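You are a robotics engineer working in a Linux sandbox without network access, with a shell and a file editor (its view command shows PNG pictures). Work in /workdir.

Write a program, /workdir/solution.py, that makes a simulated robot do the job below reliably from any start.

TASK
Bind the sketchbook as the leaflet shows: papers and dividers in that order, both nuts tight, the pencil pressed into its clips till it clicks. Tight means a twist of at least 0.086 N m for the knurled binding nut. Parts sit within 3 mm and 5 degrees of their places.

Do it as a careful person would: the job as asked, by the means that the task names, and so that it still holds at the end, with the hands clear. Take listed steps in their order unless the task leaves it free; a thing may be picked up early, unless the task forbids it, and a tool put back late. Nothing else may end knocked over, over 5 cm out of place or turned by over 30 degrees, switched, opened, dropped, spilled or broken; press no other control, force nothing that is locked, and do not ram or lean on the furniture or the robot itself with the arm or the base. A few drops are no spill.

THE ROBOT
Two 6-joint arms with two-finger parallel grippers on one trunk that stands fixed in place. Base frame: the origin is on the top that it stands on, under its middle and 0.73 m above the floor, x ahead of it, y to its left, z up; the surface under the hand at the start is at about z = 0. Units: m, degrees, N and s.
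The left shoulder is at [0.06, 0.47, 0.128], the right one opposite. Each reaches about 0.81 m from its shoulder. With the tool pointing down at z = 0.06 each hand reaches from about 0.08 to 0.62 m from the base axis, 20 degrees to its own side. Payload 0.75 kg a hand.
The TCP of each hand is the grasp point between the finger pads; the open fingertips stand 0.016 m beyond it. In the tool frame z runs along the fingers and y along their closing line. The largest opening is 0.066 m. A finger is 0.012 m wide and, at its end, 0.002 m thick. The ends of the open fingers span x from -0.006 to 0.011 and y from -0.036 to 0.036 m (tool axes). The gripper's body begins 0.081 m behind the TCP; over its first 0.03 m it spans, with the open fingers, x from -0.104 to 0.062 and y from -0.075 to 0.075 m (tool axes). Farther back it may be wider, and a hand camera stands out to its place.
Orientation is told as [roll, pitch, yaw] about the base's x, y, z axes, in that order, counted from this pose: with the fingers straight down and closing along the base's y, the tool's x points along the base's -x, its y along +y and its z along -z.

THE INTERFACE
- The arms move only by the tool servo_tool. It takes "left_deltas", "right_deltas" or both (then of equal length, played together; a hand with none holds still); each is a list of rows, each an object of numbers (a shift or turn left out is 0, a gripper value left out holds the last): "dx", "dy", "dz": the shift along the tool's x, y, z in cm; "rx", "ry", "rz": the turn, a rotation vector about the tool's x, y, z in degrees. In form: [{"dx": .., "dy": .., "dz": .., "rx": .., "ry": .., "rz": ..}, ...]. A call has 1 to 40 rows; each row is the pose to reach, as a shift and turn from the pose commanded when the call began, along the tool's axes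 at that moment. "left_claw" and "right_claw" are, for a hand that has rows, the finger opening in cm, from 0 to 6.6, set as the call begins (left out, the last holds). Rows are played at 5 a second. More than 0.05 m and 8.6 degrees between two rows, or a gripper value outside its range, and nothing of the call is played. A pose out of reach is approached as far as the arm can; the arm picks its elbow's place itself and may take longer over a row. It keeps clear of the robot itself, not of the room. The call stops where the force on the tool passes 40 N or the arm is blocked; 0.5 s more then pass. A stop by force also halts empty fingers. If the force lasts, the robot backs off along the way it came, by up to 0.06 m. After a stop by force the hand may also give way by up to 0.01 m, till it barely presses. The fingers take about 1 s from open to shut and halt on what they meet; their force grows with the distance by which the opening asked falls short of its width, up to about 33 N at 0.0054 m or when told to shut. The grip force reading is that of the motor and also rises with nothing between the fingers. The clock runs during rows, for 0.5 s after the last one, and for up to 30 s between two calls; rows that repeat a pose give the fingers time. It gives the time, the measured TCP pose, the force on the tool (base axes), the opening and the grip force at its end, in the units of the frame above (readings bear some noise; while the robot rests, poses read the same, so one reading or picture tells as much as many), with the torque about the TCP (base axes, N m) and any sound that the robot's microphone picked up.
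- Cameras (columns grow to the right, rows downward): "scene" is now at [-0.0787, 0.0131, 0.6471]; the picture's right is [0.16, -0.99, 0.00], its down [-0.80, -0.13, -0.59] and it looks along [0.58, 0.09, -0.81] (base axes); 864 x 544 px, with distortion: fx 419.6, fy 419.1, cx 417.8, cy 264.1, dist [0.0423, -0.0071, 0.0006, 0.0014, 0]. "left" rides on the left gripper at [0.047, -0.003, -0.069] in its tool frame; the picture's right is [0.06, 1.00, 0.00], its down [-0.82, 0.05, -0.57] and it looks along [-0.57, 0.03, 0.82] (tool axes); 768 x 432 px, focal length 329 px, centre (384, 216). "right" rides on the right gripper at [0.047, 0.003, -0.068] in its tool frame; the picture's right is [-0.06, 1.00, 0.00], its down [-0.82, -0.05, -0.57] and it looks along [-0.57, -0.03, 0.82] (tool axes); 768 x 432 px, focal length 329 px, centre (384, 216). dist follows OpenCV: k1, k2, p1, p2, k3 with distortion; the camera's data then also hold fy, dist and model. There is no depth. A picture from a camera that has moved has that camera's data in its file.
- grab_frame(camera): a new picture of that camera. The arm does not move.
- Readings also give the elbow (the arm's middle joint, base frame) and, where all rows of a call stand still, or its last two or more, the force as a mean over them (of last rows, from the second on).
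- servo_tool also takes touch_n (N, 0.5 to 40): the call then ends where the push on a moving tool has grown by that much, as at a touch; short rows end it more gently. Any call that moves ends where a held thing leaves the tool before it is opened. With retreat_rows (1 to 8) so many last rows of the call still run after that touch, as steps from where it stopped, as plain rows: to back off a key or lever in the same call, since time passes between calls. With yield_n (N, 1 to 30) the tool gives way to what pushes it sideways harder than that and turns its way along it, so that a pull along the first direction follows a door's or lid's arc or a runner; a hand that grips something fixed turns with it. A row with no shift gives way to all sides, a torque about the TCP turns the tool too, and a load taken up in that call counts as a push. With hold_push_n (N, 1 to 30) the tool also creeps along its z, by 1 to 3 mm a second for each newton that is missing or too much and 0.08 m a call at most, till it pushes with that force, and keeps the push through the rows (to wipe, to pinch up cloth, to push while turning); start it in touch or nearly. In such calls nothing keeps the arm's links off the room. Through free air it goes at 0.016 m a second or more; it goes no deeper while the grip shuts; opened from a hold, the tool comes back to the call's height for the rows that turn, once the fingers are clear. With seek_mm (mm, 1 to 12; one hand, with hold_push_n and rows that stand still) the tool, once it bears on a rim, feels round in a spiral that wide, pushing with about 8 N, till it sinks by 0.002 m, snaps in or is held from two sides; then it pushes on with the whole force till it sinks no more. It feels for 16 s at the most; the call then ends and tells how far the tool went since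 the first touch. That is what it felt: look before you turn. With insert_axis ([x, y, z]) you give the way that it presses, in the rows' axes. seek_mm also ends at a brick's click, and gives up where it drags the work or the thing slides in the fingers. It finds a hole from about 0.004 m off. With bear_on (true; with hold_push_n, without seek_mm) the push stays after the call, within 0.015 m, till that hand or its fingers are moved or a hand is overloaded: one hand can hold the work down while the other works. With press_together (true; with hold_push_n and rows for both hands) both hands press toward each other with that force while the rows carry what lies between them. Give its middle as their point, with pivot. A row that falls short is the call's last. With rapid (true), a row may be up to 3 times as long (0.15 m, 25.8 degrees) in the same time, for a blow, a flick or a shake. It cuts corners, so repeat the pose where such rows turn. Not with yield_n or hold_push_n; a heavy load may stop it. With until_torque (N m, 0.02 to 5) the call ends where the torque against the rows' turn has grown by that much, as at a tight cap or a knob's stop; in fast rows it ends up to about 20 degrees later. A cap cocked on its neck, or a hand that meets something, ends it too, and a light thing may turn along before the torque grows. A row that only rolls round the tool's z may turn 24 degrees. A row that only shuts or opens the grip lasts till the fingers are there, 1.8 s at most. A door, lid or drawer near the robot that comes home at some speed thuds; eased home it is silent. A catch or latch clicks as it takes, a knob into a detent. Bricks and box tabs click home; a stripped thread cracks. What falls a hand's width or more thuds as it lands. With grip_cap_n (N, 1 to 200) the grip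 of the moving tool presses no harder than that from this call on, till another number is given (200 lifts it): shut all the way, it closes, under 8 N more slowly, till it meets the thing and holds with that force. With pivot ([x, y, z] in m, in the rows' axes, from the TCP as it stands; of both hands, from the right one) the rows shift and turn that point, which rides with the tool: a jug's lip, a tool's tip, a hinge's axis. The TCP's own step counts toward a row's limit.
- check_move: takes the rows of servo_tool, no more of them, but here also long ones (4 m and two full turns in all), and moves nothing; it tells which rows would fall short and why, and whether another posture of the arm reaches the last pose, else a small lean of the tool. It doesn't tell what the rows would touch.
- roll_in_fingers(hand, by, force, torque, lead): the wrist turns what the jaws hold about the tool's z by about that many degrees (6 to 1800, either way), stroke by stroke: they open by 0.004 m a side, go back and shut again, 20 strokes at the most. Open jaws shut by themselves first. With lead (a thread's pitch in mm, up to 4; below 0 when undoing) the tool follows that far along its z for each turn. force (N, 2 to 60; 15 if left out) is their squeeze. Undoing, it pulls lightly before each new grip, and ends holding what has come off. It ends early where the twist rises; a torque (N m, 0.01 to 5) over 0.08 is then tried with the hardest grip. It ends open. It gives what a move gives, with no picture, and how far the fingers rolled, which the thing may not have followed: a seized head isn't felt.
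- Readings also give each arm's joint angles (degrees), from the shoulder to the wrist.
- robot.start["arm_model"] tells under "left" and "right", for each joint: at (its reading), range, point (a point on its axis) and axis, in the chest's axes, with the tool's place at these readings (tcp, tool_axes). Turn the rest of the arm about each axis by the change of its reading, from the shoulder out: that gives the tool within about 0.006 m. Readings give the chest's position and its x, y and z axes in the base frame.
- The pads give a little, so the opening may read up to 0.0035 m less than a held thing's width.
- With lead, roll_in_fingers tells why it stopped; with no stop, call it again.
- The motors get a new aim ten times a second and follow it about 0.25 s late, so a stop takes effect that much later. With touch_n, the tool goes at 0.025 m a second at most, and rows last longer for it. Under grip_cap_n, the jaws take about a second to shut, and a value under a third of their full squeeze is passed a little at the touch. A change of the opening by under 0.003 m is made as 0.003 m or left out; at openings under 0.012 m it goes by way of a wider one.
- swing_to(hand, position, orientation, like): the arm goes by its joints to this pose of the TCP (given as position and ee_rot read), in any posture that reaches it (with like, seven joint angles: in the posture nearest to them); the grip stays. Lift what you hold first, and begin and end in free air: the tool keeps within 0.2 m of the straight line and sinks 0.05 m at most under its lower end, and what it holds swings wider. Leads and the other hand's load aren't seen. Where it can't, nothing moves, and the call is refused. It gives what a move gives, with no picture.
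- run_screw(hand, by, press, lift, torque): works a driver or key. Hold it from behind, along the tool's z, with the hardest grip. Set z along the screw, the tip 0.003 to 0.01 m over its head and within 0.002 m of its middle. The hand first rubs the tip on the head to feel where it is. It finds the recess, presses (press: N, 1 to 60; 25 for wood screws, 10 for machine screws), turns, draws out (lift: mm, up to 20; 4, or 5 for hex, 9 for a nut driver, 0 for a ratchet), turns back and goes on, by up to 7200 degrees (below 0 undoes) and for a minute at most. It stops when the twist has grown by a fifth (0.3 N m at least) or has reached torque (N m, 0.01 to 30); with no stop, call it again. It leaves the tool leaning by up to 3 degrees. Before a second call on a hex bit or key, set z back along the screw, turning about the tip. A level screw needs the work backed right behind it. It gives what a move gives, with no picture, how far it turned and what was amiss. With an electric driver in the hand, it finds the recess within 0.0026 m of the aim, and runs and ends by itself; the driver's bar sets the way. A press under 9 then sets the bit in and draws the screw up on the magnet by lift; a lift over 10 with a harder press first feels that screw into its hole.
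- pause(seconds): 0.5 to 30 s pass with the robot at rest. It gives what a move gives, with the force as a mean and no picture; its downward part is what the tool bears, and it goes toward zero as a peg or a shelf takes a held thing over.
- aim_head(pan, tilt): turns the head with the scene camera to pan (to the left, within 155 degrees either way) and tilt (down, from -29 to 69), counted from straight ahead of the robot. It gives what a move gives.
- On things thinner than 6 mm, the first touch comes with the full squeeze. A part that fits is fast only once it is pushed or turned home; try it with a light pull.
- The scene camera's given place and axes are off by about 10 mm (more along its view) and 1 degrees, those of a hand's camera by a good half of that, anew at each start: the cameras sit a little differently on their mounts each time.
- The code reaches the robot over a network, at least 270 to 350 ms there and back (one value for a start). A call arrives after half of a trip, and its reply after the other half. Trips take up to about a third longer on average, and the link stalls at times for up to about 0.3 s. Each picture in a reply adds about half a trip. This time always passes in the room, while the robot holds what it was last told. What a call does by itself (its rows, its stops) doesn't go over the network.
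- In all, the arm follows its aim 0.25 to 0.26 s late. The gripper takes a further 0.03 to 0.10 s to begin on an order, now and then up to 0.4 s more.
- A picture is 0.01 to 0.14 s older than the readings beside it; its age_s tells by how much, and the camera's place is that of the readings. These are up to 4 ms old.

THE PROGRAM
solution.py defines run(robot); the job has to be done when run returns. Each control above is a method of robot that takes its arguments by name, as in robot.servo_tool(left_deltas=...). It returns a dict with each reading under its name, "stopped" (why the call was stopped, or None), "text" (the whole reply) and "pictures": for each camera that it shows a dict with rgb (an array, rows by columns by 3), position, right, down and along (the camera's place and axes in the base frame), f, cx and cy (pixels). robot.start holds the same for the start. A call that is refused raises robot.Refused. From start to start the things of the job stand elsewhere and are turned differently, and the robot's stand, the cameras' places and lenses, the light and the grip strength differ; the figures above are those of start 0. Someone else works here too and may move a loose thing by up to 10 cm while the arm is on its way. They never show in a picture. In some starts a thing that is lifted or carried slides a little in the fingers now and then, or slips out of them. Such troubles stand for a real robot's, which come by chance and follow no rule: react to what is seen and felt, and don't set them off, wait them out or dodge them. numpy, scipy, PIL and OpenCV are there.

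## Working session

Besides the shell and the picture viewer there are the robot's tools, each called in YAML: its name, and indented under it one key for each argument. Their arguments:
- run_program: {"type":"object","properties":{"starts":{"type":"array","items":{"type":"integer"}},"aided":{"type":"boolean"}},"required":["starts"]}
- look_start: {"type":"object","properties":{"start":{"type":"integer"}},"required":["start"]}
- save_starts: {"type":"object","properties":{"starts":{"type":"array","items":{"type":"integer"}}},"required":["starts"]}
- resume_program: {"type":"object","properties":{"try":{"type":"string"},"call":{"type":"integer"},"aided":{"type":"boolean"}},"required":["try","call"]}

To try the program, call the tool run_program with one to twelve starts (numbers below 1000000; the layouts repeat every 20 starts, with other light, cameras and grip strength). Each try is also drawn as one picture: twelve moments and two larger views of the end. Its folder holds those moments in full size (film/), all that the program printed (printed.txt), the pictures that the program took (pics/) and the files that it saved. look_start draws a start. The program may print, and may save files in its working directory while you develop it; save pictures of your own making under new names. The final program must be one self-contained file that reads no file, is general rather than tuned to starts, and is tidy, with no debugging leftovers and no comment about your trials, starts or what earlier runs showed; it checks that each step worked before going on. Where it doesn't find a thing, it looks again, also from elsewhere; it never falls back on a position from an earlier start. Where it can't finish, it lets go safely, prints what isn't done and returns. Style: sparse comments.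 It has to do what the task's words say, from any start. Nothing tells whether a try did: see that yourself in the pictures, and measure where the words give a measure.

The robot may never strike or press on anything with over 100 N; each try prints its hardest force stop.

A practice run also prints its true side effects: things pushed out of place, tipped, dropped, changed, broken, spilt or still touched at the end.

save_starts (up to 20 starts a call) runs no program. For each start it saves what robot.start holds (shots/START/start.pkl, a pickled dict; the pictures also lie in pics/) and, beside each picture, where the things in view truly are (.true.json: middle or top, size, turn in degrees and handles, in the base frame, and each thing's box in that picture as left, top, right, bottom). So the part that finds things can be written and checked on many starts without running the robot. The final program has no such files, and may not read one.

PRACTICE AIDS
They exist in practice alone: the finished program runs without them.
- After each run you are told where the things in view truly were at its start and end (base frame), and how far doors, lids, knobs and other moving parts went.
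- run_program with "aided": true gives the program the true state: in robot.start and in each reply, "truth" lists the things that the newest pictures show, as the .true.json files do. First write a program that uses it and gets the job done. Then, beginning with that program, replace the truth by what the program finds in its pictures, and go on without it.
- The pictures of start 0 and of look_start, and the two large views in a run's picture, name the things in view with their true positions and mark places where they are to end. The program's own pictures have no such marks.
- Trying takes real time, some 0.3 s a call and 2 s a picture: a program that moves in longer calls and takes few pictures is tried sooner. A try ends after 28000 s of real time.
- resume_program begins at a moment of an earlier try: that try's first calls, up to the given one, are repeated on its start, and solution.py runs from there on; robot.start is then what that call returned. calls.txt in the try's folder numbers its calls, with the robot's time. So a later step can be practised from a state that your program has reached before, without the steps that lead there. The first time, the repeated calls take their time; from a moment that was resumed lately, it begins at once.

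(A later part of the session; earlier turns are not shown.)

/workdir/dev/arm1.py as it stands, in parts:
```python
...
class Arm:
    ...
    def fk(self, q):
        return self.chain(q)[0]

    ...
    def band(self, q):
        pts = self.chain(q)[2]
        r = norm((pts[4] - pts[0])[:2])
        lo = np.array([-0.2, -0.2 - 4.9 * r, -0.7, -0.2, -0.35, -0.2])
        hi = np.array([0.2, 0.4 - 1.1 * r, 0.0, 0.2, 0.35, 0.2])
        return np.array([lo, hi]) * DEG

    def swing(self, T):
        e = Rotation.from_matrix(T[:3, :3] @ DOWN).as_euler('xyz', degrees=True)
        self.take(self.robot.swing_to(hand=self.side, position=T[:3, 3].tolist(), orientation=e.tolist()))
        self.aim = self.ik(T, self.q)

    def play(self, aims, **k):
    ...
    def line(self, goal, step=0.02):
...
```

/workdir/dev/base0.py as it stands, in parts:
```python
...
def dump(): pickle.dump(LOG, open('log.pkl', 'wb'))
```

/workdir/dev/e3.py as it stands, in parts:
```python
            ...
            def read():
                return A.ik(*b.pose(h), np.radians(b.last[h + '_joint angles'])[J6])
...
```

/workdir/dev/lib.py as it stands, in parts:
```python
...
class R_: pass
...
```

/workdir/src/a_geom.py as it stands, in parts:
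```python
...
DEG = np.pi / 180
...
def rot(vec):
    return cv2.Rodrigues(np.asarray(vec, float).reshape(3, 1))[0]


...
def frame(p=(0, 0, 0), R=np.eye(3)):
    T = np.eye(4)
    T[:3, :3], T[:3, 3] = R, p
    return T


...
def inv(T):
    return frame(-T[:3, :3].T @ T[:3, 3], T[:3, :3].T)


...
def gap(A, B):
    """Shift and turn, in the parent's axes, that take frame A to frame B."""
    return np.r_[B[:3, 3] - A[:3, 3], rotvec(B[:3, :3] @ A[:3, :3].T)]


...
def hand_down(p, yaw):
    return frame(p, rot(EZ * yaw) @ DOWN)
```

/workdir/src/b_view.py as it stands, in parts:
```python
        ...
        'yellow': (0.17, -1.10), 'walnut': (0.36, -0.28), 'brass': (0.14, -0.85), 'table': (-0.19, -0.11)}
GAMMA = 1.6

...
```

```bash
cd /workdir; cat dev/lib.py; cat dev/arm1.py; cat dev/e4.py; cat dev/t1.py; cat dev/fing.py
```

```text
import pickle,glob,sys,time,os
for f in ['a_geom','b_view']: exec(open(f'/workdir/src/{f}.py').read())
np.set_printoptions(precision=2,suppress=True,linewidth=200)
class R_: pass
def draw(view,items,gamma=0.75,scale=1):
    im=(np.clip(view.rgb[:,:,::-1]/255.,0,1)**gamma*255).astype(np.uint8).copy()
    im[view.free<0.5]//=2
    im=cv2.resize(im,None,fx=scale,fy=scale,interpolation=cv2.INTER_CUBIC)
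    for shape,T in items:
        r=shape(apply(inv(T),view.eye)); uv=(view.pixel(apply(T,r[:,:3]))+0.5)*scale-0.5
        for u in uv: cv2.circle(im,tuple(np.round(u*4).astype(int)),4,(255,0,255),-1,cv2.LINE_AA,2)
    return im
def mont(ims,nc,out='/workdir/v/a.png',sc=1):
    ims=list(ims)
    while len(ims)%nc: ims.append(ims[0]*0)
    m=np.vstack([np.hstack(ims[i:i+nc]) for i in range(0,len(ims),nc)])
    cv2.imwrite(out,cv2.resize(m,None,fx=sc,fy=sc,interpolation=cv2.INTER_AREA))
JOINTS = [0, 1, 3, 4, 5, 6]
LOG = []
class Arm:
    def __init__(self, robot, side):
        self.robot, self.side = robot, side
        model = robot.start['arm_model'][side]
        chest = np.array(robot.start['chest position'])
        self.q0 = np.radians(model['at'])[JOINTS]
        self.limits = np.radians(model['range'])[JOINTS]
        self.points = np.array(model['point'])[JOINTS] + chest
        self.axes = unit(np.array(model['axis'])[JOINTS])
        self.home = frame(np.array(model['tcp']) + chest, Rotation.from_matrix(np.array(model['tool_axes']).T).as_matrix())
        self.trim = np.zeros((2, 6))
        self.take(robot.start)
        self.aim = None

    def chain(self, q):
        T, axes, points = np.eye(4), [], []
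        for axis, point, angle in zip(self.axes, self.points, q - self.q0):
            axes.append(T[:3, :3] @ axis)
            points.append(apply(T, point))
            R = rot(axis * angle)
            T = T @ frame(point - R @ point, R)
        return T @ self.home, np.array(axes), np.array(points)

    def fk(self, q):
        return self.chain(q)[0]

    def ik(self, goal, q):
        for _ in range(40):
            T, axes, points = self.chain(q)
            step = np.linalg.solve(np.vstack([np.cross(axes, T[:3, 3] - points).T, axes.T]), gap(T, goal))
            q = q + step * min(1, 0.4 / max(np.abs(step).max(), 1e-9))
            if np.abs(step).max() < 1e-6:
                break
        return q

    def take(self, reply):
        s = self.side
        self.reply = reply
        R = Rotation.from_euler('xyz', reply[s + '_ee_rot'], degrees=True).as_matrix() @ DOWN
        self.read = frame(reply[s + '_position'], R)
        self.q = self.ik(self.read, np.radians(reply[s + '_joint angles'])[JOINTS])

    def band(self, q):
        pts = self.chain(q)[2]
        r = norm((pts[4] - pts[0])[:2])
        lo = np.array([-0.2, -0.2 - 4.9 * r, -0.7, -0.2, -0.35, -0.2])
        hi = np.array([0.2, 0.4 - 1.1 * r, 0.0, 0.2, 0.35, 0.2])
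        return np.array([lo, hi]) * DEG

    def swing(self, T):
        e = Rotation.from_matrix(T[:3, :3] @ DOWN).as_euler('xyz', degrees=True)
        self.take(self.robot.swing_to(hand=self.side, position=T[:3, 3].tolist(), orientation=e.tolist()))
        self.aim = self.ik(T, self.q)

    def play(self, aims, **k):
        for i in range(0, len(aims), 40):
            base = inv(self.fk(self.aim)); rows = []
            for a in aims[i:i + 40]:
                D = base @ self.fk(a)
                rows.append(dict(zip(('dx', 'dy', 'dz', 'rx', 'ry', 'rz'), np.r_[D[:3, 3] * 100, rotvec(D[:3, :3]) / DEG].tolist())))
            self.take(self.robot.servo_tool(**{self.side + '_deltas': rows}, **k))
            self.aim = a
            if self.reply['stopped']: print('STOP', self.reply['stopped'])

    def line(self, goal, step=0.02):
        d = gap(self.read, goal); q0 = self.q
        n = int(max(1, np.ceil(norm(d[:3]) / step), np.ceil(norm(d[3:]) / (5 * DEG))))
        q, lead, aims = self.q, self.aim - self.q, []
        for k in range(1, n + 1):
            nxt = self.ik(nudged(self.read, d * k / n), q)
            lo, hi = self.band(nxt)
            dq = nxt - q
            lead = np.clip(lead + 12 * dq, np.minimum(lo, lead), np.maximum(hi, lead)) if n == 1 else np.clip(lead + 12 * dq, lo, hi)
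            q = nxt
            aims.append(q + lead)
        self.play(aims)
        LOG.append(dict(side=self.side, q0=q0, q=self.q, aim=self.aim, want=q, last=dq, n=n, err=gap(goal, self.read), F=self.reply[self.side + '_force'], M=self.reply[self.side + '_torque']))

    def grip(self, w, n=5):
        self.play([self.aim] * n, **{self.side + '_claw': w * 100})
import pickle
def run(robot):
    np.set_printoptions(precision=2, suppress=True, linewidth=200)
    T = {}
    for t in robot.start['truth']: T.setdefault(t['name'], []).append(t)
    L, R = Arm(robot, 'left'), Arm(robot, 'right')
    D = []
    def pic(a, tag):
        o = robot.grab_frame(camera=a.side if a else 'scene')
        D.append(dict(tag=tag, side=a.side if a else 'scene', pic=list(o['pictures'].values())[0], q=a.q if a else None, aim=a.aim if a else None, truth=o['truth'], opening=a.reply[a.side + '_opening'] if a else None))
        return o
    def go(a, p, yaw, it=2):
        for i in range(it): a.line(hand_down(p, yaw * DEG))
    try:
        L.swing(hand_down([0.33, 0.50, 0.22], 0)); R.swing(hand_down([0.33, -0.50, 0.22], 0))
        robot.aim_head(pan=0, tilt=55)
        T = {}
        for t in pic(None, 'scene')['truth']: T.setdefault(t['name'], []).append(t)
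        for a, names, yaw0 in [(L, ['white paper block', 'brown paper block', 'black paper block'], -90), (R, ['red divider card', 'yellow divider card', 'front cover', 'walnut spine strip'], 90)]:
            sg = 1 if a is L else -1
            go(a, [0.25, 0.2 * sg, 0.2], 0, 1)
            pic(a, 'open66')
            for w in (0.045, 0.025, 0.012):
                a.grip(w); pic(a, 'open%d' % (w * 1000))
            a.grip(0.066)
            for nm in names:
                t = T[nm][0]; y = t['yaw'] if 'strip' in nm else yaw0 + (t['yaw'] - yaw0 + 90) % 180 - 90
                u = np.array([np.cos(y * DEG), np.sin(y * DEG), 0]); c = np.array(t['centre']) * [1, 1, 0]
                go(a, c - u * 0.04 + EZ * 0.14, y, 1); pic(a, nm)
                go(a, c - u * 0.02 + EZ * 0.085, y); pic(a, nm)
                go(a, c - u * 0.02 + EZ * 0.12, y, 1)
            t = T['back cover'][0]; c = np.array(t['centre']) * [1, 1, 0]
            y0 = -30 * sg + (t['yaw'] + 30 * sg + 90) % 180 - 90
            go(a, c + EZ * 0.16, y0, 1)
            for y in (y0, y0 - 60 * sg, y0, y0 + 60 * sg):
                u = np.array([np.cos(y * DEG), np.sin(y * DEG), 0])
                go(a, c - u * 0.035 + EZ * 0.11, y); pic(a, 'back cover')
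            y = y0; u = np.array([np.cos(y * DEG), np.sin(y * DEG), 0]); c = c - u * 0.035 + EZ * 0.11
            go(a, c, y)
            for d in ([0.015, 0, 0], [0, 0, 0], [-0.015, 0, 0], [0, 0, 0], [0, 0.015, 0], [0, 0, 0], [0, -0.015, 0], [0, 0, 0], [0, 0, 0.015], [0, 0, 0], [0, 0, -0.015], [0, 0, 0]):
                go(a, c + d, y, 3); pic(a, 'back cover')
            go(a, c + EZ * 0.08, y, 1)
            go(a, [0.33, 0.5 * sg, 0.22], 0, 1)
    finally:
        pickle.dump(dict(D=D, LOG=LOG, start={k: v for k, v in robot.start.items()}), open('data.pkl', 'wb'))
exec(open('/workdir/dev/lib.py').read()); exec(open('/workdir/dev/arm1.py').read())
MO=pickle.load(open('/workdir/dev/mounts.pkl','rb'))
FING=np.array([[0.0086,0.0004,0.0174],[-0.0012,-0.0001,0.016],[0.0156,0.0181,-0.02],[-0.0183,0.0047,-0.03]])
def nominal(s):
    g=1 if s=='left' else -1
    al=unit(np.array([-0.5738,0.034*g,0.8183])); r=unit(np.array([0.0597*g,0.9982,0])); r=unit(r-al*(r@al))
    return frame([0.0468,-0.0029*g,-0.069],np.c_[r,np.cross(al,r),al])
def mask(v,tool,w):
    for sg in(1,-1):
        A,B,C,D=v.pixel(apply(tool,(FING+[0,w/2,0])*[1,sg,1]))
        v.hide(np.array([A,B,A+(C-A)*8,B+(D-B)*8]),flat=True)
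RECT=lambda l,w: np.array([[-l/2,-w/2],[l/2,-w/2],[l/2,w/2],[-l/2,w/2]])
P={'white paper block':('white',.008,.056),'brown paper block':('brown',.008,.056),'black paper block':('black',.008,.056),'red divider card':('red',.002,.056),'yellow divider card':('yellow',.002,.056),'front cover':('blue',.003,.056),'back cover':('blue',.003,.056),'walnut spine strip':('walnut',.004,.016)}
out=[];ims=[]
for i in (1,2,4,9):
    d=pickle.load(open(f'/workdir/runs/005_start{i}/data.pkl','rb')); r=R_(); r.start=d['start']; A={s:Arm(r,s) for s in('left','right')}
    TR={t['name']:t for t in d['D'][0]['truth']}
    for x in d['D']:
        if x['tag'] not in P: continue
        s=x['side']; col,th,w=P[x['tag']]; t=TR[x['tag']]
        tool=given_pose(x['pic'])@inv(nominal(s)); m=MO[i,s]; M=mount0=inv(A[s].home)@given_pose(d['start']['pictures'][s])@frame(m[:3],rot(m[3:]))
        v=View(x['pic'],tool@M); mask(v,tool,0.066)
        T0=flat([*t['centre'][:2],t['foot_top_z'][0]+th],t['yaw']*DEG)
        if 'divider' in x['tag']: T0=T0@frame([-0.004,0,0])
        t0=time.time()
        sc,T=find_bar(v,col,(0.16,w),T0[:3,3],(0.03,0.03),yaw_of(T0)+np.arange(-9,10,3)*DEG)
        C=RECT(0.16,w)
        def outl(e,rims=False):
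            r=prism(C,-th,0,e,rims)
            return r[r[:,0]<0.0799] if 'divider' in x['tag'] else r
        sp=spread(10,10,4,4)
        f=fit(v,outl,T,sp,(20,12,6),col)
        f2=fit(v,lambda e:outl(e,True),f.pose,sp,(3.5,2.5,2.5),prior=T)
        g=gap(T0,f2.pose); sd=np.sqrt(np.diag(np.linalg.inv(f2.info+np.diag(sp**-2.))))
        if i==2 and len(ims)<40: print(i,s[0],x['tag'][:6],'%.2f %.2f %.2f'%(sc,f.share,f2.share),f2.seen,g[:3]*1e3,g[3:]/DEG,'sd',sd[:3]*1e3,sd[3:]/DEG,'%.2f'%(time.time()-t0))
        out.append(dict(start=i,side=s,tag=x['tag'],tool=tool,q=A[s].ik(tool,x['q']),aim=x['aim'],M=M,cam=v.pose,T=f2.pose,info=f2.info,T0=T0,share=f2.share,pic=x['pic']))
        if i==2: ims.append(draw(v,[(lambda e:outl(e,True),f2.pose)]))
pickle.dump(out,open('/workdir/dev/fits.pkl','wb'))
mont([ims[k] for k in (1,3,5,6,23,25,27,29,30)],3,sc=0.8)
import pickle,glob
from scipy.optimize import least_squares
from scipy.ndimage import gaussian_filter1d
exec(open('/workdir/src/a_geom.py').read())
np.set_printoptions(precision=4,suppress=True,linewidth=200)
def campose(p): return frame(p['position'],Rotation.from_matrix(np.c_[p['right'],p['down'],p['along']]).as_matrix())
def mount(st,s):
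    m=st['arm_model'][s]; T=frame(np.array(m['tcp'])+st['chest position'],Rotation.from_matrix(np.array(m['tool_axes']).T).as_matrix())
    return inv(T)@campose(st['pictures'][s])
items=[]
for i in range(20):
    st=pickle.load(open(f'/workdir/shots/{i}/start.pkl','rb'))
    for s in ('left','right'): items.append(dict(key=(i,s),M=mount(st,s),rgb=st['pictures'][s]['rgb'],w=0.066))
for it in items[:8]: print(it['key'],it['M'][:3,3],it['M'][:3,2],it['M'][:3,0])
for i in (1,2,4,9):
    d=pickle.load(open(f'/workdir/runs/005_start{i}/data.pkl','rb'))
    for x in d['D']:
        if x['tag'].startswith('open'): items.append(dict(key=(i,x['side']),M=mount(d['start'],x['side']),rgb=x['pic']['rgb'],w=x['opening']))
# geometry: near tip corner A, far tip corner B, point on outer edge C, point on far edge D  (x, y beyond w/2, z)
G0=np.array([[0.0065,0.001,0.016],[-0.006,0.0,0.016],[0.012,0.012,-0.02],[-0.018,0.0,-0.03]])
def segs(G,w):
    out=[]
    for sg in (1,-1):
        P=G+[0,w/2,0]; P=P*[1,sg,1]
        out+=[(P[0],P[1],sg),(P[2],P[0],sg),(P[1],P[3],sg)]
    return out
def proj(M,P):
    c=apply(inv(M),P); return c[...,:2]/c[...,2:]*329.1+[383.5,215.5]
def pts(G,w,M):
    U=[];N=[];I=[]
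    for k,(a,b,sg) in enumerate(segs(G,w)):
        t=np.linspace(0.2,0.8,5) if k%3==0 else np.linspace(0.06,0.94,24)
        u=proj(M,a+t[:,None]*(b-a)); d=unit(u[-1]-u[0]); n=np.array([-d[1],d[0]])*sg
        U.append(u);N.append(np.tile(n,(len(u),1)));I+= [k]*len(u)
    return np.vstack(U),np.vstack(N),np.array(I)
def samp(im,uv): return cv2.remap(im,uv[...,0].astype('f4'),uv[...,1].astype('f4'),cv2.INTER_LINEAR,borderMode=cv2.BORDER_REPLICATE)
def search(im,U,N,r):
    s=np.arange(-r-2,r+2.01,0.5); T=N[:,::-1]*[1,-1]
    p=sum(samp(im,U[:,None]+s[None,:,None]*N[:,None]+t*T[:,None]) for t in(-1.5,0,1.5))/3
    g=gaussian_filter1d(p,1.6,axis=1,order=1)
    k=np.argmax(g[:,3:-3],1)+3; i=np.arange(len(U)); a,b,c=g[i,k-1],g[i,k],g[i,k+1]
    off=s[k]+0.5*np.clip(0.5*(a-c)/np.minimum(a-2*b+c,-1e-6),-1,1)
    return U+off[:,None]*N,b
G=G0.copy(); X={}
for it in items:
    it['g']=it['rgb'].astype('f4').mean(2); it['l']=cv2.GaussianBlur(np.log(it['g']+10),(0,0),2)
    if it['key'] in X: continue
    best=(-1e9,)
    for dz in np.arange(-0.012,0.0121,0.004):
        M=it['M']@frame([0,0,dz]); U,N,I=pts(G,it['w'],M)
        sh=np.array([(a,b) for a in np.arange(-0.016,0.0161,0.001) for b in np.arange(-0.016,0.0161,0.001)])
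        Ux=(pts(G,it['w'],M@frame([0.001,0,0]))[0]-U)/0.001; Uy=(pts(G,it['w'],M@frame([0,0.001,0]))[0]-U)/0.001
        UU=U+sh[:,None,:1]*Ux+sh[:,None,1:]*Uy
        sc=(np.clip(samp(it['l'],UU+4*N)-samp(it['l'],UU-4*N),-.5,.5)*np.where(I%3==0,3,1)).mean(1); k=sc.argmax()
        if sc[k]>best[0]: best=(sc[k],np.r_[sh[k],dz,0,0,0])
    X[it['key']]=best[1]
keys=list(X)
def Mof(it,x): return it['M']@frame(x[:3],rot(x[3:]))
for r in (14,8,4,3):
    for it in items:
        U,N,I=pts(G,it['w'],Mof(it,X[it['key']])); E,b=search(it['g'],U,N,r); ok=(b>1.5)&(U[:,0]>5)&(U[:,0]<763)&(U[:,1]<427)
        it['E'],it['I']=E[ok],I[ok]
    def res1(it,G,x):
        S=segs(G,it['w']); M=Mof(it,x); A=proj(M,np.array([s[0] for s in S]));B=proj(M,np.array([s[1] for s in S])); d=unit(B-A); I=it['I']
        e=it['E']-A[I]; return e[:,0]*d[I,1]-e[:,1]*d[I,0]
    def unpack(v):
        Gn=G0+v[:12].reshape(4,3); return Gn,{k:v[12+6*j:18+6*j] for j,k in enumerate(keys)}
    def res(v):
        Gn,Xn=unpack(v)
        return np.concatenate([res1(it,Gn,Xn[it['key']]) for it in items]+[(Xn[k]/[.004,.004,.004,.006,.006,.006]) for k in keys]+[v[:12]/np.array([.01,.01,.002]*2+[.02,.02,.0001]*2)])
    import scipy.sparse as sp
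    v=np.r_[(G-G0).ravel(),np.concatenate([X[k] for k in keys])]
    S=sp.lil_matrix((len(res(v)),len(v)),dtype=int); o=0
    for it in items:
        n=len(it['E']); j=keys.index(it['key']); S[o:o+n,:12]=1; S[o:o+n,12+6*j:18+6*j]=1; o+=n
    for j in range(len(keys)*6): S[o+j,12+j]=1
    for j in range(12): S[o+len(keys)*6+j,j]=1
    sol=least_squares(res,v,jac_sparsity=S,loss='soft_l1',f_scale=1.0,x_scale=0.001,max_nfev=30)
    G,X=unpack(sol.x); rr=np.concatenate([res1(it,G,X[it['key']]) for it in items]); print(r,np.percentile(np.abs(rr),[50,90]),G.ravel())
XX=np.array([X[k] for k in keys]); print(XX.mean(0),XX.std(0),np.abs(XX).max(0))
ims=[]
for it in [items[0],items[9],items[57],items[58]]:
    im=(np.clip(it['rgb'][:,:,::-1]/255.,0,1)**0.6*255).astype(np.uint8).copy(); U,N,I=pts(G,it['w'],Mof(it,X[it['key']]))
    for u in U: cv2.circle(im,tuple(np.round(u).astype(int)),1,(0,0,255),-1)
    ims.append(im[60:])
cv2.imwrite('/workdir/v/a.png',np.vstack([np.hstack(ims[:2]),np.hstack(ims[2:])]))
pickle.dump(X,open('/workdir/dev/mounts.pkl','wb'))
```

View /workdir/start0/pics/000_scene.png

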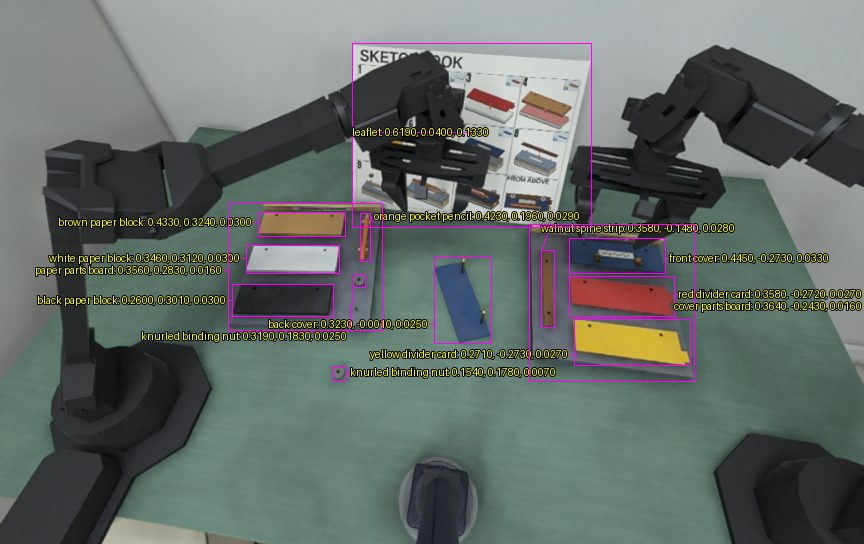

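```bash
cd /workdir; sed -i 's/^GAMMA = 1.6/GAMMA = 2.2/' src/b_view.py; python3 dev/t1.py; cat dev/kin0.py | head -60; python3 -c "
import json
for t in json.load(open('shots/0/pics/000_scene.true.json')) if False else []: print(t)
"; ls shots/0 shots/0/pics; cat runs/005_start2/printed.txt | tail -30
```

```text
2 l white  0.82 1.00 1.00 142 [-3.88 -8.07  2.66] [-3.23  1.89  0.83] sd [0.06 0.07 0.19] [0.17 0.58 0.06] 0.05
2 l white  0.82 1.00 1.00 113 [-2.6  -3.08  0.95] [-3.07  1.73  1.52] sd [0.05 0.37 0.11] [0.16 0.36 0.05] 0.05
2 l brown  0.86 0.99 1.00 142 [-2.7  -7.15  2.39] [-3.48  1.14  0.64] sd [0.06 0.07 0.18] [0.16 0.58 0.06] 0.05
2 l brown  0.93 1.00 1.00 113 [-1.56 -2.77  0.91] [-3.3   1.55  1.24] sd [0.05 0.36 0.11] [0.16 0.37 0.05] 0.05
2 l black  0.66 0.76 0.75 142 [-5.57 -8.08  9.45] [ 1.94  2.72 -0.08] sd [0.09 0.1  0.35] [0.24 0.54 0.07] 0.05
2 l black  0.65 0.78 0.75 115 [-2.56 -4.98  6.43] [1.97 2.8  0.39] sd [0.09 0.55 0.26] [0.3  0.36 0.08] 0.04
2 l back c 0.84 0.97 0.97 114 [-8.69 -0.63 -1.52] [-1.41  2.57 -0.87] sd [0.58 0.15 0.31] [0.6  0.39 0.07] 0.05
2 l back c 0.88 0.96 0.97 139 [-7.64 -0.57  0.41] [-1.88  3.34 -0.22] sd [0.13 0.11 0.26] [0.33 0.33 0.11] 0.05
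2 l back c 0.84 0.97 0.96 113 [-8.61 -0.59 -1.66] [-1.46  2.47 -0.92] sd [0.6  0.15 0.32] [0.62 0.41 0.08] 0.05
2 l back c 0.92 0.99 0.97 121 [-6.53  0.86 -2.51] [-1.81  3.68 -0.8 ] sd [0.37 0.15 0.79] [0.88 0.25 0.13] 0.05
2 l back c 0.87 0.98 0.98 104 [-7.7  -0.27 -1.05] [-1.64  2.79 -0.99] sd [0.67 0.17 0.36] [0.64 0.52 0.1 ] 0.05
2 l back c 0.84 0.97 0.96 114 [-7.66 -0.12 -2.14] [-1.55  3.08 -0.83] sd [0.65 0.17 0.32] [0.67 0.44 0.08] 0.05
2 l back c 0.83 0.95 0.95 126 [-7.45 -0.12 -2.85] [-1.22  3.41 -0.7 ] sd [0.15 0.08 0.24] [0.63 0.21 0.07] 0.05
2 l back c 0.84 0.97 0.97 114 [-8.35 -0.6  -1.83] [-1.51  2.37 -0.95] sd [0.59 0.15 0.31] [0.62 0.41 0.08] 0.05
2 l back c 0.85 0.94 0.96 111 [-8.21 -0.73 -0.09] [-1.51  3.77 -0.43] sd [0.54 0.15 0.27] [0.61 0.36 0.07] 0.05
2 l back c 0.84 0.97 0.97 113 [-8.29 -0.22 -1.87] [-1.68  2.75 -0.85] sd [0.61 0.15 0.32] [0.62 0.43 0.08] 0.05
2 l back c 0.86 0.98 0.99 117 [-6.73 -0.18 -2.57] [-1.56  3.18 -1.19] sd [0.83 0.24 0.49] [0.63 0.5  0.12] 0.04
2 l back c 0.84 0.97 0.96 113 [-8.77 -0.53 -1.8 ] [-1.3   2.58 -0.92] sd [0.62 0.16 0.34] [0.64 0.44 0.08] 0.05
2 l back c 0.86 0.98 0.99 114 [-8.46 -1.   -2.18] [-1.53  2.79 -1.05] sd [0.61 0.15 0.35] [0.68 0.44 0.08] 0.05
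2 l back c 0.84 0.97 0.96 114 [-7.84 -0.09 -2.05] [-1.5   2.82 -0.82] sd [0.59 0.15 0.3 ] [0.59 0.39 0.07] 0.05
2 l back c 0.85 0.97 0.99 115 [-7.12  0.01 -1.55] [-1.48  2.89 -0.66] sd [0.55 0.14 0.27] [0.54 0.33 0.07] 0.05
2 l back c 0.84 0.98 0.97 114 [-8.06 -0.38 -1.78] [-1.46  2.73 -0.86] sd [0.6  0.16 0.32] [0.64 0.39 0.07] 0.05
2 r red di 0.93 1.00 1.00 122 [ 1.7  -5.1  -1.79] [-1.79 -0.88  3.93] sd [0.06 0.58 0.29] [0.31 0.6  0.06] 0.05
2 r red di 0.92 1.00 1.00 113 [ 1.5  -2.43 -0.74] [-1.62 -0.97  4.29] sd [0.05 0.42 0.16] [0.17 0.4  0.05] 0.05
2 r yellow 0.87 1.00 1.00 123 [ 4.14 -5.22 -0.86] [-1.47 -1.29  3.93] sd [0.06 0.59 0.3 ] [0.31 0.61 0.06] 0.05
2 r yellow 0.90 1.00 1.00 114 [ 2.86 -2.68 -0.17] [-1.25 -1.21  4.36] sd [0.05 0.42 0.16] [0.17 0.39 0.05] 0.05
2 r front  0.92 0.99 0.99 125 [ 0.04 -5.05 -0.92] [-1.93 -0.83  3.84] sd [0.06 0.19 0.22] [0.18 0.58 0.06] 0.04
2 r front  0.89 1.00 1.00 111 [ 0.41 -2.52 -0.28] [-1.94 -0.73  4.11] sd [0.05 0.43 0.16] [0.19 0.39 0.05] 0.05
2 r walnut 0.89 1.00 0.99 116 [ 5.67 -0.95 -1.64] [-1.69 -3.06  3.91] sd [0.17 0.18 1.18] [2.21 0.88 0.19] 0.05
2 r walnut 0.89 1.00 1.00 102 [ 4.11 -0.94 -1.8 ] [-0.79 -2.11  4.18] sd [1.65 0.2  0.81] [2.19 0.65 0.12] 0.05
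2 r back c 0.90 0.95 0.96 132 [ 4.9  -0.31  2.08] [-1.31 -1.47  3.29] sd [0.09 0.07 0.21] [0.61 0.3  0.05] 0.05
2 r back c 0.90 0.99 0.97 135 [ 3.3  -1.43  0.32] [-3.99 -2.32  3.35] sd [0.16 0.09 0.41] [0.49 0.23 0.11] 0.05
2 r back c 0.90 0.94 0.95 132 [ 4.93 -0.34  2.51] [-1.29 -1.49  3.29] sd [0.09 0.07 0.21] [0.6  0.3  0.05] 0.05
2 r back c 0.93 0.98 0.97 121 [ 6.97 -1.04  2.79] [ 1.83 -0.69  3.02] sd [0.21 0.22 0.45] [0.38 0.46 0.17] 0.06
2 r back c 0.89 0.94 0.96 114 [ 4.78 -1.45  1.67] [-1.31 -1.6   3.24] sd [0.5  0.17 0.26] [0.69 0.39 0.07] 0.05
2 r back c 0.90 0.94 0.97 135 [ 4.93 -0.31  2.23] [-1.37 -1.51  3.26] sd [0.08 0.06 0.21] [0.59 0.29 0.05] 0.05
2 r back c 0.88 0.94 0.96 142 [4.84 0.7  2.78] [-1.2  -1.48  3.31] sd [0.08 0.06 0.23] [0.58 0.29 0.05] 0.05
2 r back c 0.90 0.94 0.96 130 [ 5.14 -0.38  2.23] [-1.25 -1.38  3.29] sd [0.1  0.07 0.22] [0.61 0.3  0.05] 0.05
2 r back c 0.92 0.91 0.98 121 [ 5.41 -0.45  2.73] [-1.1  -1.72  3.2 ] sd [0.61 0.18 0.35] [0.62 0.34 0.08] 0.05
2 r back c 0.90 0.94 0.97 132 [ 5.01 -0.3   2.15] [-1.2  -1.45  3.31] sd [0.09 0.07 0.21] [0.59 0.29 0.05] 0.05
import numpy as np, pickle
from scipy.spatial.transform import Rotation as Rot
R0 = np.diag([-1., 1., -1.])
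def rpy(r, p, y): return Rot.from_euler('xyz', [r, p, y], degrees=True).as_matrix() @ R0
def rot(v):
    t=np.linalg.norm(v)
    if t<1e-12: return np.eye(3)
    x,y,z=np.array(v)/t; K=np.array([[0,-z,y],[z,0,-x],[-y,x,0]])
    return np.eye(3)+np.sin(t)*K+(1-np.cos(t))*K@K
J6=[0,1,3,4,5,6]
class Arm:
    def __init__(s,start,h):
        m=start['arm_model'][h]; c=np.array(start['chest position'])
        s.q0=np.radians(m['at'])[J6]; s.pt=np.array(m['point'])[J6]+c; s.ax=np.array(m['axis'])[J6]; s.ax/=np.linalg.norm(s.ax,axis=1)[:,None]
        s.p0=np.array(m['tcp'])+c; s.R0=Rot.from_matrix(np.array(m['tool_axes']).T).as_matrix()
    def fk(s,q,jac=False):
        R=np.eye(3); t=np.zeros(3); A=[];P=[]
        for i in range(6):
            A.append(R@s.ax[i]); P.append(R@s.pt[i]+t)
            Ri=rot(s.ax[i]*(q[i]-s.q0[i])); t=t+R@(s.pt[i]-Ri@s.pt[i]); R=R@Ri
        p=R@s.p0+t
        if jac: 
            A=np.array(A);P=np.array(P)
            return p,R@s.R0,np.vstack([np.cross(A,p-P).T,A.T])
        return p,R@s.R0
    def ik(s,p,R,q):
        q=q.copy()
        for i in range(30):
            a,B,J=s.fk(q,True)
            e=np.r_[p-a,Rot.from_matrix(R@B.T).as_rotvec()]
            q+=np.linalg.solve(J,e)
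            if np.abs(e).max()<1e-7: break
        return q
shots/0:
pics
start.pkl

shots/0/pics:
000_left.json
000_left.png
000_left.true.json
000_right.json
000_right.png
000_right.true.json
000_scene.json
000_scene.png
000_scene.true.json
```

```bash
cd /workdir; cat > dev/k1.py <<'EOF'
exec(open('/workdir/dev/lib.py').read()); exec(open('/workdir/dev/arm1.py').read())
from scipy.optimize import least_squares
F=[f for f in pickle.load(open('/workdir/dev/fits.pkl','rb')) if 'black' not in f['tag'] and f['share']>0.88]
for i in (1,2,4,9):
    d=pickle.load(open(f'/workdir/runs/005_start{i}/data.pkl','rb')); r=R_(); r.start=d['start']
    for s in('left','right'):
        a=Arm(r,s); G=[f for f in F if f['start']==i and f['side']==s]
        def res(x,raw=False):
            out=[]
            for f in G:
                tool=a.fk(f['q']+x[:6]); cam=tool@f['M']@frame(x[6:9],rot(x[9:12]))
                T=cam@inv(f['cam'])@f['T']
                g=gap(f['T0'],T)
                cov=np.linalg.inv(f['info']+np.eye(6)*1e2)+np.diag(np.r_[[0.4e-3]*3,[0.15*DEG]*3]**2)
                out.append(g if raw else np.linalg.solve(np.linalg.cholesky(cov),g))
            if raw: return np.array(out)
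            return np.concatenate(out+[x[:6]/(3*DEG),x[6:9]/0.002,x[9:]/(0.4*DEG)])
        sol=least_squares(res,np.zeros(12),x_scale=0.01,loss='soft_l1')
        x=sol.x; g=res(x,True)
        print(i,s,len(G),'dq',x[:6]/DEG,'m',x[6:9]*1e3,x[9:]/DEG,'rms',g.std(0)[:3]*1e3,g.std(0)[3:]/DEG)
        if i==2:
            for f,e in zip(G,g): print('    ',f['tag'][:6],e[:3]*1e3,e[3:]/DEG,f['q']/DEG,(f['aim']-f['q'])/DEG)
EOF
python3 dev/k1.py
```

```text
1 left 20 dq [-1.18 -0.52 -0.6   2.11  1.7  -1.28] m [-0.08  0.14  4.1 ] [0.91 0.   0.04] rms [0.29 0.48 0.73] [0.4  0.93 0.07]
1 right 12 dq [-1.41  0.76 -2.23  0.5   4.81 -4.94] m [-1.19 -0.81  5.74] [0.88 0.17 0.1 ] rms [0.58 2.04 1.48] [0.95 1.04 0.28]
2 left 20 dq [ 1.38  0.18 -0.25 -3.67 -0.03  2.18] m [-2.47  1.29  0.67] [0.24 0.2  0.17] rms [0.5  0.6  0.53] [0.15 0.35 0.23]
     white  [0.54 0.25 0.38] [0.12 0.04 0.48] [ 23.55  -6.33 114.38  -0.14  71.56 -66.42] [ 0.02 -0.05  0.16 -0.11  0.02 -0.05]
     white  [-0.32  0.42  0.09] [-0.04 -0.18  0.48] [ 27.04  -0.14 119.55   0.    61.35 -62.8 ] [ 0.34 -0.14 -0.9   0.2   0.33  0.03]
     brown  [ 0.33  0.05 -0.17] [ 0.07 -0.45  0.44] [ 18.46   9.01  96.2   -0.03  75.24 -71.62] [-0.03 -0.81 -0.3   0.19  0.3   0.02]
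     brown  [-0.19 -0.06 -0.15] [-0.01 -0.14  0.49] [ 21.42  13.3  101.25  -0.2   65.9  -68.31] [ 0.56 -2.57  0.05 -0.15  0.35  0.3 ]
     back c [-1.08 -0.33  0.38] [ 0.09 -0.53 -0.12] [65.66 41.89 48.58  0.14 89.25 79.61] [ 0.15 -3.12  0.52 -0.3  -0.46 -0.25]
     back c [-1.08 -0.55  0.86] [-0.08 -0.02  0.2 ] [63.17 34.96 60.78 -0.04 84.23 17.01] [ 0.12 -1.87 -0.26  0.26  0.4  -0.36]
     back c [-1.03 -0.31  0.19] [ 0.04 -0.64 -0.16] [65.57 42.2  48.16  0.07 89.46 79.81] [-0.18 -0.32 -1.13  0.07 -0.03 -0.05]
     back c [-0.13  2.42 -1.38] [-0.56  0.51  0.08] [ 64.3   49.92  38.59   0.3   93.63 138.07] [ -0.06  24.58 -55.69  -0.07  28.06   0.14]
     back c [-0.24  0.    0.05] [-0.07 -0.27 -0.11] [64.16 43.86 44.61 -0.07 90.91 78.11] [ 0.23 -2.59 -0.58 -0.09  0.24 -0.18]
     back c [ 0.04  0.26 -0.3 ] [-0.05 -0.06 -0.05] [65.47 42.44 47.66  0.09 90.41 79.7 ] [-0.16 -0.2  -1.21 -0.25  0.18 -0.35]
     back c [ 0.52  0.24 -0.11] [ 0.19  0.25 -0.01] [66.96 40.2  51.44  0.03 88.55 80.93] [-0.11 -2.09 -0.07  0.24 -0.58 -0.13]
     back c [-0.73 -0.24  0.03] [ 0.   -0.74 -0.18] [65.56 42.13 48.06  0.25 89.6  79.54] [ 0.24 -2.93  0.1  -0.01 -0.17  0.32]
     back c [-0.23 -0.5   1.43] [0.02 0.65 0.14] [64.97 38.57 55.06 -0.03 87.01 78.96] [ 0.18 -0.61 -0.55  0.27  0.09  0.24]
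     back c [-0.47  0.18 -0.06] [-0.18 -0.37 -0.08] [65.44 41.91 48.21  0.05 90.06 79.68] [-0.08 -1.58 -0.75 -0.21  0.08 -0.32]
     back c [ 0.45  0.45 -0.38] [-0.1   0.09 -0.06] [66.   47.1  37.6   0.3  94.75 79.97] [ 0.03 -1.56 -0.4  -0.01 -0.01 -0.09]
     back c [-0.95 -0.18  0.16] [ 0.17 -0.55 -0.12] [65.74 41.94 47.97 -0.24 90.02 79.72] [ 0.09 -2.17 -0.52  0.08  0.11  0.16]
     back c [-0.16 -0.16 -0.29] [-0.03 -0.31 -0.08] [65.59 42.63 44.5   0.19 92.72 79.64] [ 0.22 -3.33  0.6   0.05 -0.34  0.23]
     back c [-0.32  0.12 -0.13] [-0.01 -0.32 -0.08] [65.63 42.53 48.14 -0.14 89.82 79.74] [ 0.21 -0.65 -0.68 -0.06  0.31  0.05]
     back c [-0.24 -0.18  0.37] [ 0.01 -0.22 -0.06] [65.57 42.24 50.72 -0.02 87.04 79.68] [ 0.23 -3.14 -0.63  0.26  0.33  0.1 ]
     back c [-0.62 -0.18  0.13] [ 0.03 -0.38 -0.12] [65.61 42.4  48.21  0.03 89.2  79.7 ] [-0.21 -0.52 -0.05  0.21  0.23 -0.33]
2 right 24 dq [-0.65  0.34  0.22  2.13 -0.43  2.29] m [-0.51 -0.22 -3.07] [-0.47  0.12  0.16] rms [0.29 0.31 0.99] [0.76 0.52 0.18]
     red di [ 0.08  0.21 -0.58] [0.28 0.5  0.25] [ 35.19  -5.47 113.56   0.    71.85 -49.74] [-0.04 -0.17  0.17  0.07 -0.19 -0.15]
     red di [ 0.05 -0.3  -0.29] [0.26 0.39 0.26] [ 38.13   1.   117.59   0.01  61.43 -47.07] [ 0.46 -0.1   0.28 -0.25 -0.42  0.47]
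     yellow [ 0.67 -0.72  0.32] [0.27 0.4  0.27] [ 48.31 -17.07 124.89  -0.07  72.13 -36.7 ] [ 0.14 -1.32  0.06  0.24  0.26  0.11]
     yellow [ 0.42 -1.14  0.46] [0.28 0.36 0.27] [ 50.96  -8.73 129.16  -0.23  60.09 -34.1 ] [ 0.11  0.11 -0.87  0.   -0.05  0.21]
     front  [-0.41  0.16 -0.06] [0.32 0.3  0.26] [ 26.66   7.08  98.43  -0.1   74.77 -58.26] [ 0.01 -0.07 -0.93 -0.09  0.37 -0.11]
     front  [-0.42 -0.21 -0.23] [0.18 0.44 0.22] [ 29.26  12.5  101.94  -0.07  65.47 -55.68] [-0.14 -0.2  -0.47  0.29  0.6  -0.23]
     walnut [-0.32  0.16 -3.49] [-0.65 -1.74  0.41] [56.63 13.53 89.41 -0.11 77.56 61.39] [-0.06 -0.26 -0.63 -0.05 -0.01  0.13]
     walnut [-0.14 -0.17 -3.  ] [ 0.3  -0.93  0.36] [53.8  18.23 93.52  0.28 68.25 59.06] [-0.03 -2.31  0.52 -0.03 -0.51  0.11]
     back c [ 0.02 -0.01  0.08] [-0.25  0.05 -0.08] [63.03 29.46 70.18  0.13 79.97 49.08] [-0.16 -2.49  0.    0.11 -0.08  0.19]
     back c [ 0.48  0.18 -0.41] [-2.58 -0.38 -0.04] [ 59.22  27.59  73.39  -0.06  79.38 -14.95] [ 0.16 -2.09 -0.14  0.25  0.23  0.29]
     back c [ 0.   -0.03  0.44] [-0.23  0.02 -0.07] [63.22 30.01 69.23 -0.17 80.79 49.03] [ 0.1  -0.19 -1.01  0.01  0.37  0.37]
     back c [0.6  0.49 0.41] [ 2.39  0.78 -0.13] [ 63.7   38.33  54.62   0.05  86.94 109.75] [-0.11 -0.67 -0.64 -0.21  0.09  0.4 ]
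     back c [-0.19 -0.16 -0.06] [-0.2  -0.09 -0.09] [61.72 31.4  66.81  0.16 81.42 47.7 ] [ 0.09 -2.58 -0.04  0.08  0.    0.23]
     back c [ 0.09 -0.01  0.24] [-0.33 -0.   -0.1 ] [63.01 30.3  68.92  0.27 81.21 48.9 ] [-0.14 -0.33 -0.8   0.02  0.01  0.32]
     back c [-0.07  0.02  0.39] [-0.19  0.03 -0.08] [64.7  28.44 71.73 -0.28 80.14 50.4 ] [-0.27 -0.05 -0.93  0.11  0.3  -0.12]
     back c [0.21 0.05 0.23] [-0.19  0.13 -0.07] [62.96 29.95 69.05  0.13 80.97 48.83] [-0.09 -2.64  0.32  0.1   0.09 -0.01]
     back c [-0.34 -0.05  0.31] [-0.06 -0.18 -0.09] [63.8  32.98 64.15 -0.2  82.61 49.84] [-0.22 -2.71  0.09 -0.02 -0.14 -0.41]
     back c [0.17 0.02 0.14] [-0.14  0.05 -0.06] [63.06 30.11 69.31 -0.01 80.78 49.32] [ 0.22 -2.1  -0.64 -0.15 -0.04  0.17]
     back c [-0.12  0.18 -1.08] [-0.18 -0.88 -0.24] [62.33 27.15 74.47 -0.2  78.85 48.3 ] [ 0.14 -0.15 -1.11  0.04  0.34  0.11]
     back c [-0.1   0.07  0.36] [-0.23  0.06 -0.07] [63.08 29.87 69.27  0.06 80.6  48.9 ] [-0.2  -2.56  0.1   0.18 -0.24 -0.08]
     back c [0.06 0.03 0.62] [-0.23  0.1  -0.07] [63.13 29.61 67.31  0.04 82.94 48.87] [-0.26 -0.27 -0.05  0.2   0.   -0.05]
     back c [ 0.07 -0.01  0.24] [-0.23  0.06 -0.09] [63.08 30.31 69.23  0.11 80.9  48.75] [ 0.19 -2.99 -0.17  0.15 -0.54  0.05]
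     back c [-0.06 -0.01  0.  ] [-0.24 -0.   -0.09] [63.04 30.33 71.26  0.19 78.   48.61] [ 0.23 -2.61 -0.69 -0.35 -0.14  0.21]
     back c [-0.12  0.02  0.24] [-0.19  0.09 -0.09] [62.86 29.8  69.4  -0.02 80.57 48.89] [ 0.01 -0.37 -0.52 -0.14  0.5  -0.07]
4 left 19 dq [-0.05 -0.17 -0.04  0.14  0.13 -0.49] m [0.14 2.06 1.09] [ 0.51 -0.21 -0.12] rms [0.3  0.76 0.4 ] [0.52 0.94 0.07]
4 right 22 dq [ 0.24  1.06 -1.6  -3.74  3.83 -0.29] m [-4.18  4.09  3.6 ] [1.63 0.48 0.42] rms [0.56 1.3  1.22] [0.97 0.89 0.17]
9 left 20 dq [ 0.85 -0.06  0.7  -2.92 -1.79 -4.  ] m [-2.31  4.5  -1.44] [0.67 0.02 0.13] rms [0.47 0.93 0.51] [0.34 0.72 0.07]
9 right 24 dq [-0.   -0.36 -0.45 -1.3   1.53 -0.93] m [-2.01  0.67  3.24] [0.75 0.56 0.36] rms [0.17 0.65 0.88] [0.42 0.95 0.4 ]
```

```bash
cd /workdir; cat > dev/e5.py <<'EOF'
import pickle
def run(robot):
    np.set_printoptions(precision=2, suppress=True, linewidth=200)
    L, R = Arm(robot, 'left'), Arm(robot, 'right')
    R.swing(hand_down([0.33, -0.40, 0.22], 0))
    L.swing(hand_down([0.25, 0.05, 0.15], -90 * DEG))
    for i in range(2): L.line(hand_down([0.22, 0.03, 0.09], -90 * DEG))
    D = []
    def do(aims, tag):
        q = L.q; L.play(aims)
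        D.append((tag, L.aim, L.q, L.read, L.reply['left_force'], L.reply['time_s']))
        print(tag, 'dq', (L.q - q) / DEG, 'lead', (L.aim - L.q) / DEG, 'p', L.read[:3, 3] * 1000)
    for sg in (np.ones(6), -np.ones(6)):
        lo, hi = L.band(L.q)
        do([L.q + np.where(sg > 0, hi, lo) + sg * 0.5 * DEG] * 2, 'pre')
        for i in range(12): do([L.aim + sg * 0.04 * DEG], 'a')
        for i in range(3): do([L.aim] * 5, 's')
        for i in range(12): do([L.aim - sg * 0.3 * DEG, L.aim + sg * 0.04 * DEG], 'b')
        for i in range(6): do([L.aim + sg * 0.15 * DEG], 'c')
        for i in range(4): do([L.aim + sg * 0.5 * DEG], 'd')
    pickle.dump(D, open('d.pkl', 'wb'))
EOF
cat src/a_geom.py dev/arm1.py dev/e5.py > solution.py
```

```text
(no output)
```

run_program:
  starts: [2]
  aided: true

```text
start 2: the program ran to its end; ended at 94 s after 80 calls; force stops 0; side effects: none; picture: runs/006_start2/film.png
truly, at the start (base frame, m): back cover middle [0.319, -0.018, 0.025], turned -166.0 degrees; white paper block middle [0.344, 0.305, 0.03], turned -90.0 degrees; red divider card middle [0.32, -0.248, 0.027], turned -95.0 degrees; brown paper block middle [0.431, 0.305, 0.03], turned -90.0 degrees; yellow divider card middle [0.233, -0.24, 0.027], turned -95.0 degrees; black paper block middle [0.257, 0.305, 0.03], turned -90.0 degrees; front cover middle [0.407, -0.256, 0.033], turned -95.0 degrees; walnut spine strip middle [0.332, -0.124, 0.028], turned -5.0 degrees; knurled binding nut middle [0.245, 0.18, 0.025], turned -90.0 degrees; knurled binding nut middle [0.3, 0.18, 0.025], turned -90.0 degrees; orange pocket pencil middle [0.405, 0.18, 0.029], turned 0.0 degrees; cover parts board middle [0.328, -0.22, 0.016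], turned -95.0 degrees; paper parts board middle [0.35, 0.275, 0.016], turned -90.0 degrees; leaflet middle [0.618, -0.011, 0.133], turned -90.0 degrees
truly, at the end (base frame, m): back cover middle [0.319, -0.018, 0.025], turned -166.0 degrees; white paper block middle [0.344, 0.305, 0.03], turned -90.0 degrees; red divider card middle [0.32, -0.248, 0.027], turned -95.0 degrees; brown paper block middle [0.431, 0.305, 0.03], turned -90.0 degrees; yellow divider card middle [0.233, -0.24, 0.027], turned -95.0 degrees; black paper block middle [0.257, 0.305, 0.03], turned -90.0 degrees; front cover middle [0.407, -0.256, 0.033], turned -95.0 degrees; walnut spine strip middle [0.332, -0.124, 0.028], turned -5.0 degrees; knurled binding nut middle [0.245, 0.18, 0.025], turned -90.0 degrees; knurled binding nut middle [0.3, 0.18, 0.025], turned -90.0 degrees; orange pocket pencil middle [0.405, 0.18, 0.029], turned 0.0 degrees; cover parts board middle [0.328, -0.22, 0.016], turned -95.0 degrees; paper parts board middle [0.35, 0.275, 0.016], turned -90.0 degrees; leaflet middle [0.618, -0.011, 0.133], turned -90.0 degrees
.9  48.6  53. ]
s dq [-0.12 -0.05 -0.09 -0.01  0.06 -0.22] lead [ 0.01 -2.07 -0.4   0.05 -0.1   0.05] p [177.9  48.5  53.8]
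b dq [ 0.   -0.01 -0.04  0.03 -0.05 -0.01] lead [-0.03 -2.1  -0.4  -0.02 -0.09  0.02] p [177.9  48.1  54. ]
b dq [-0.05 -0.07  0.05  0.02 -0.07 -0.06] lead [-0.02 -2.07 -0.49 -0.08 -0.06  0.04] p [178.2  48.1  54.3]
b dq [-0.02  0.01 -0.09 -0.02  0.08 -0.11] lead [-0.04 -2.13 -0.44 -0.1  -0.17  0.12] p [178.5  48.   54.6]
b dq [-0.02 -0.05  0.   -0.18 -0.42 -0.01] lead [-0.05 -2.12 -0.48  0.04  0.21  0.09] p [179.7  46.8  54.7]
b dq [-0.07 -0.03  0.01  0.02 -0.08 -0.08] lead [-0.03 -2.14 -0.54 -0.02  0.25  0.13] p [180.2  46.7  54.8]
b dq [-0.04 -0.06  0.03 -0.07 -0.01  0.18] lead [-0.03 -2.12 -0.6   0.02  0.22 -0.09] p [180.7  46.9  55.1]
b dq [ 0.02  0.01 -0.07  0.    0.07  0.02] lead [-0.09 -2.17 -0.57 -0.03  0.11 -0.15] p [180.6  46.7  55.4]
b dq [-0.01 -0.07  0.02  0.01 -0.04 -0.12] lead [-0.11 -2.14 -0.63 -0.08  0.11 -0.07] p [180.7  46.6  55.8]
b dq [-0.02 -0.02 -0.05 -0.3  -0.02  0.06] lead [-0.14 -2.16 -0.62  0.18  0.09 -0.17] p [181.9  46.6  56.1]
b dq [-0.04 -0.05 -0.03  0.22  0.05 -0.1 ] lead [-0.14 -2.15 -0.63 -0.08  0.01 -0.11] p [181.5  46.4  56.7]
b dq [-0.01 -0.05 -0.01 -0.21 -0.32  0.02] lead [-0.17 -2.14 -0.66  0.09  0.29 -0.17] p [182.6  45.5  56.9]
b dq [-0.04 -0.02 -0.04 -0.02  0.06 -0.14] lead [-0.16 -2.17 -0.67  0.07  0.19 -0.07] p [183.   45.6  57.2]
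c dq [-0.14 -0.02 -0.09 -0.2   0.05  0.01] lead [-0.17 -2.3  -0.73  0.12 -0.01 -0.23] p [184.8  45.8  57.7]
c dq [-0.18 -0.2   0.07 -0.17 -0.43 -0.17] lead [-0.14 -2.25 -0.95  0.14  0.28 -0.21] p [187.1  45.1  58.7]
c dq [-0.18 -0.17 -0.18 -0.09 -0.08 -0.08] lead [-0.11 -2.23 -0.92  0.08  0.21 -0.29] p [189.2  44.2  60.8]
c dq [-0.19 -0.19 -0.01 -0.1  -0.24 -0.19] lead [-0.06 -2.19 -1.06  0.02  0.3  -0.25] p [191.3  43.7  62.2]
c dq [-0.19 -0.05 -0.55 -0.07  0.07 -0.19] lead [-0.02 -2.29 -0.65 -0.06  0.08 -0.21] p [193.8  41.6  65.1]
c dq [-0.1  -0.27 -0.04 -0.15 -0.25 -0.09] lead [-0.06 -2.17 -0.77 -0.06  0.18 -0.28] p [195.5  40.7  67.3]
d dq [-0.47 -0.17 -0.41 -0.45 -0.25 -0.87] lead [-0.09 -2.51 -0.86 -0.11 -0.07  0.09] p [201.5  39.3  70.4]
d dq [-0.39 -0.78 -0.15 -0.7  -0.56 -0.13] lead [-0.2  -2.23 -1.21  0.09 -0.   -0.27] p [207.8  37.8  77.1]
d dq [-0.61 -0.39 -0.96 -0.36 -0.46 -0.53] lead [-0.09 -2.34 -0.75 -0.05 -0.05 -0.25] p [215.8  33.4  84.8]
d dq [-0.51 -0.43 -0.26 -0.34 -0.48 -0.42] lead [-0.08 -2.41 -0.99 -0.21 -0.07 -0.33] p [221.9  32.1  89.6]
```

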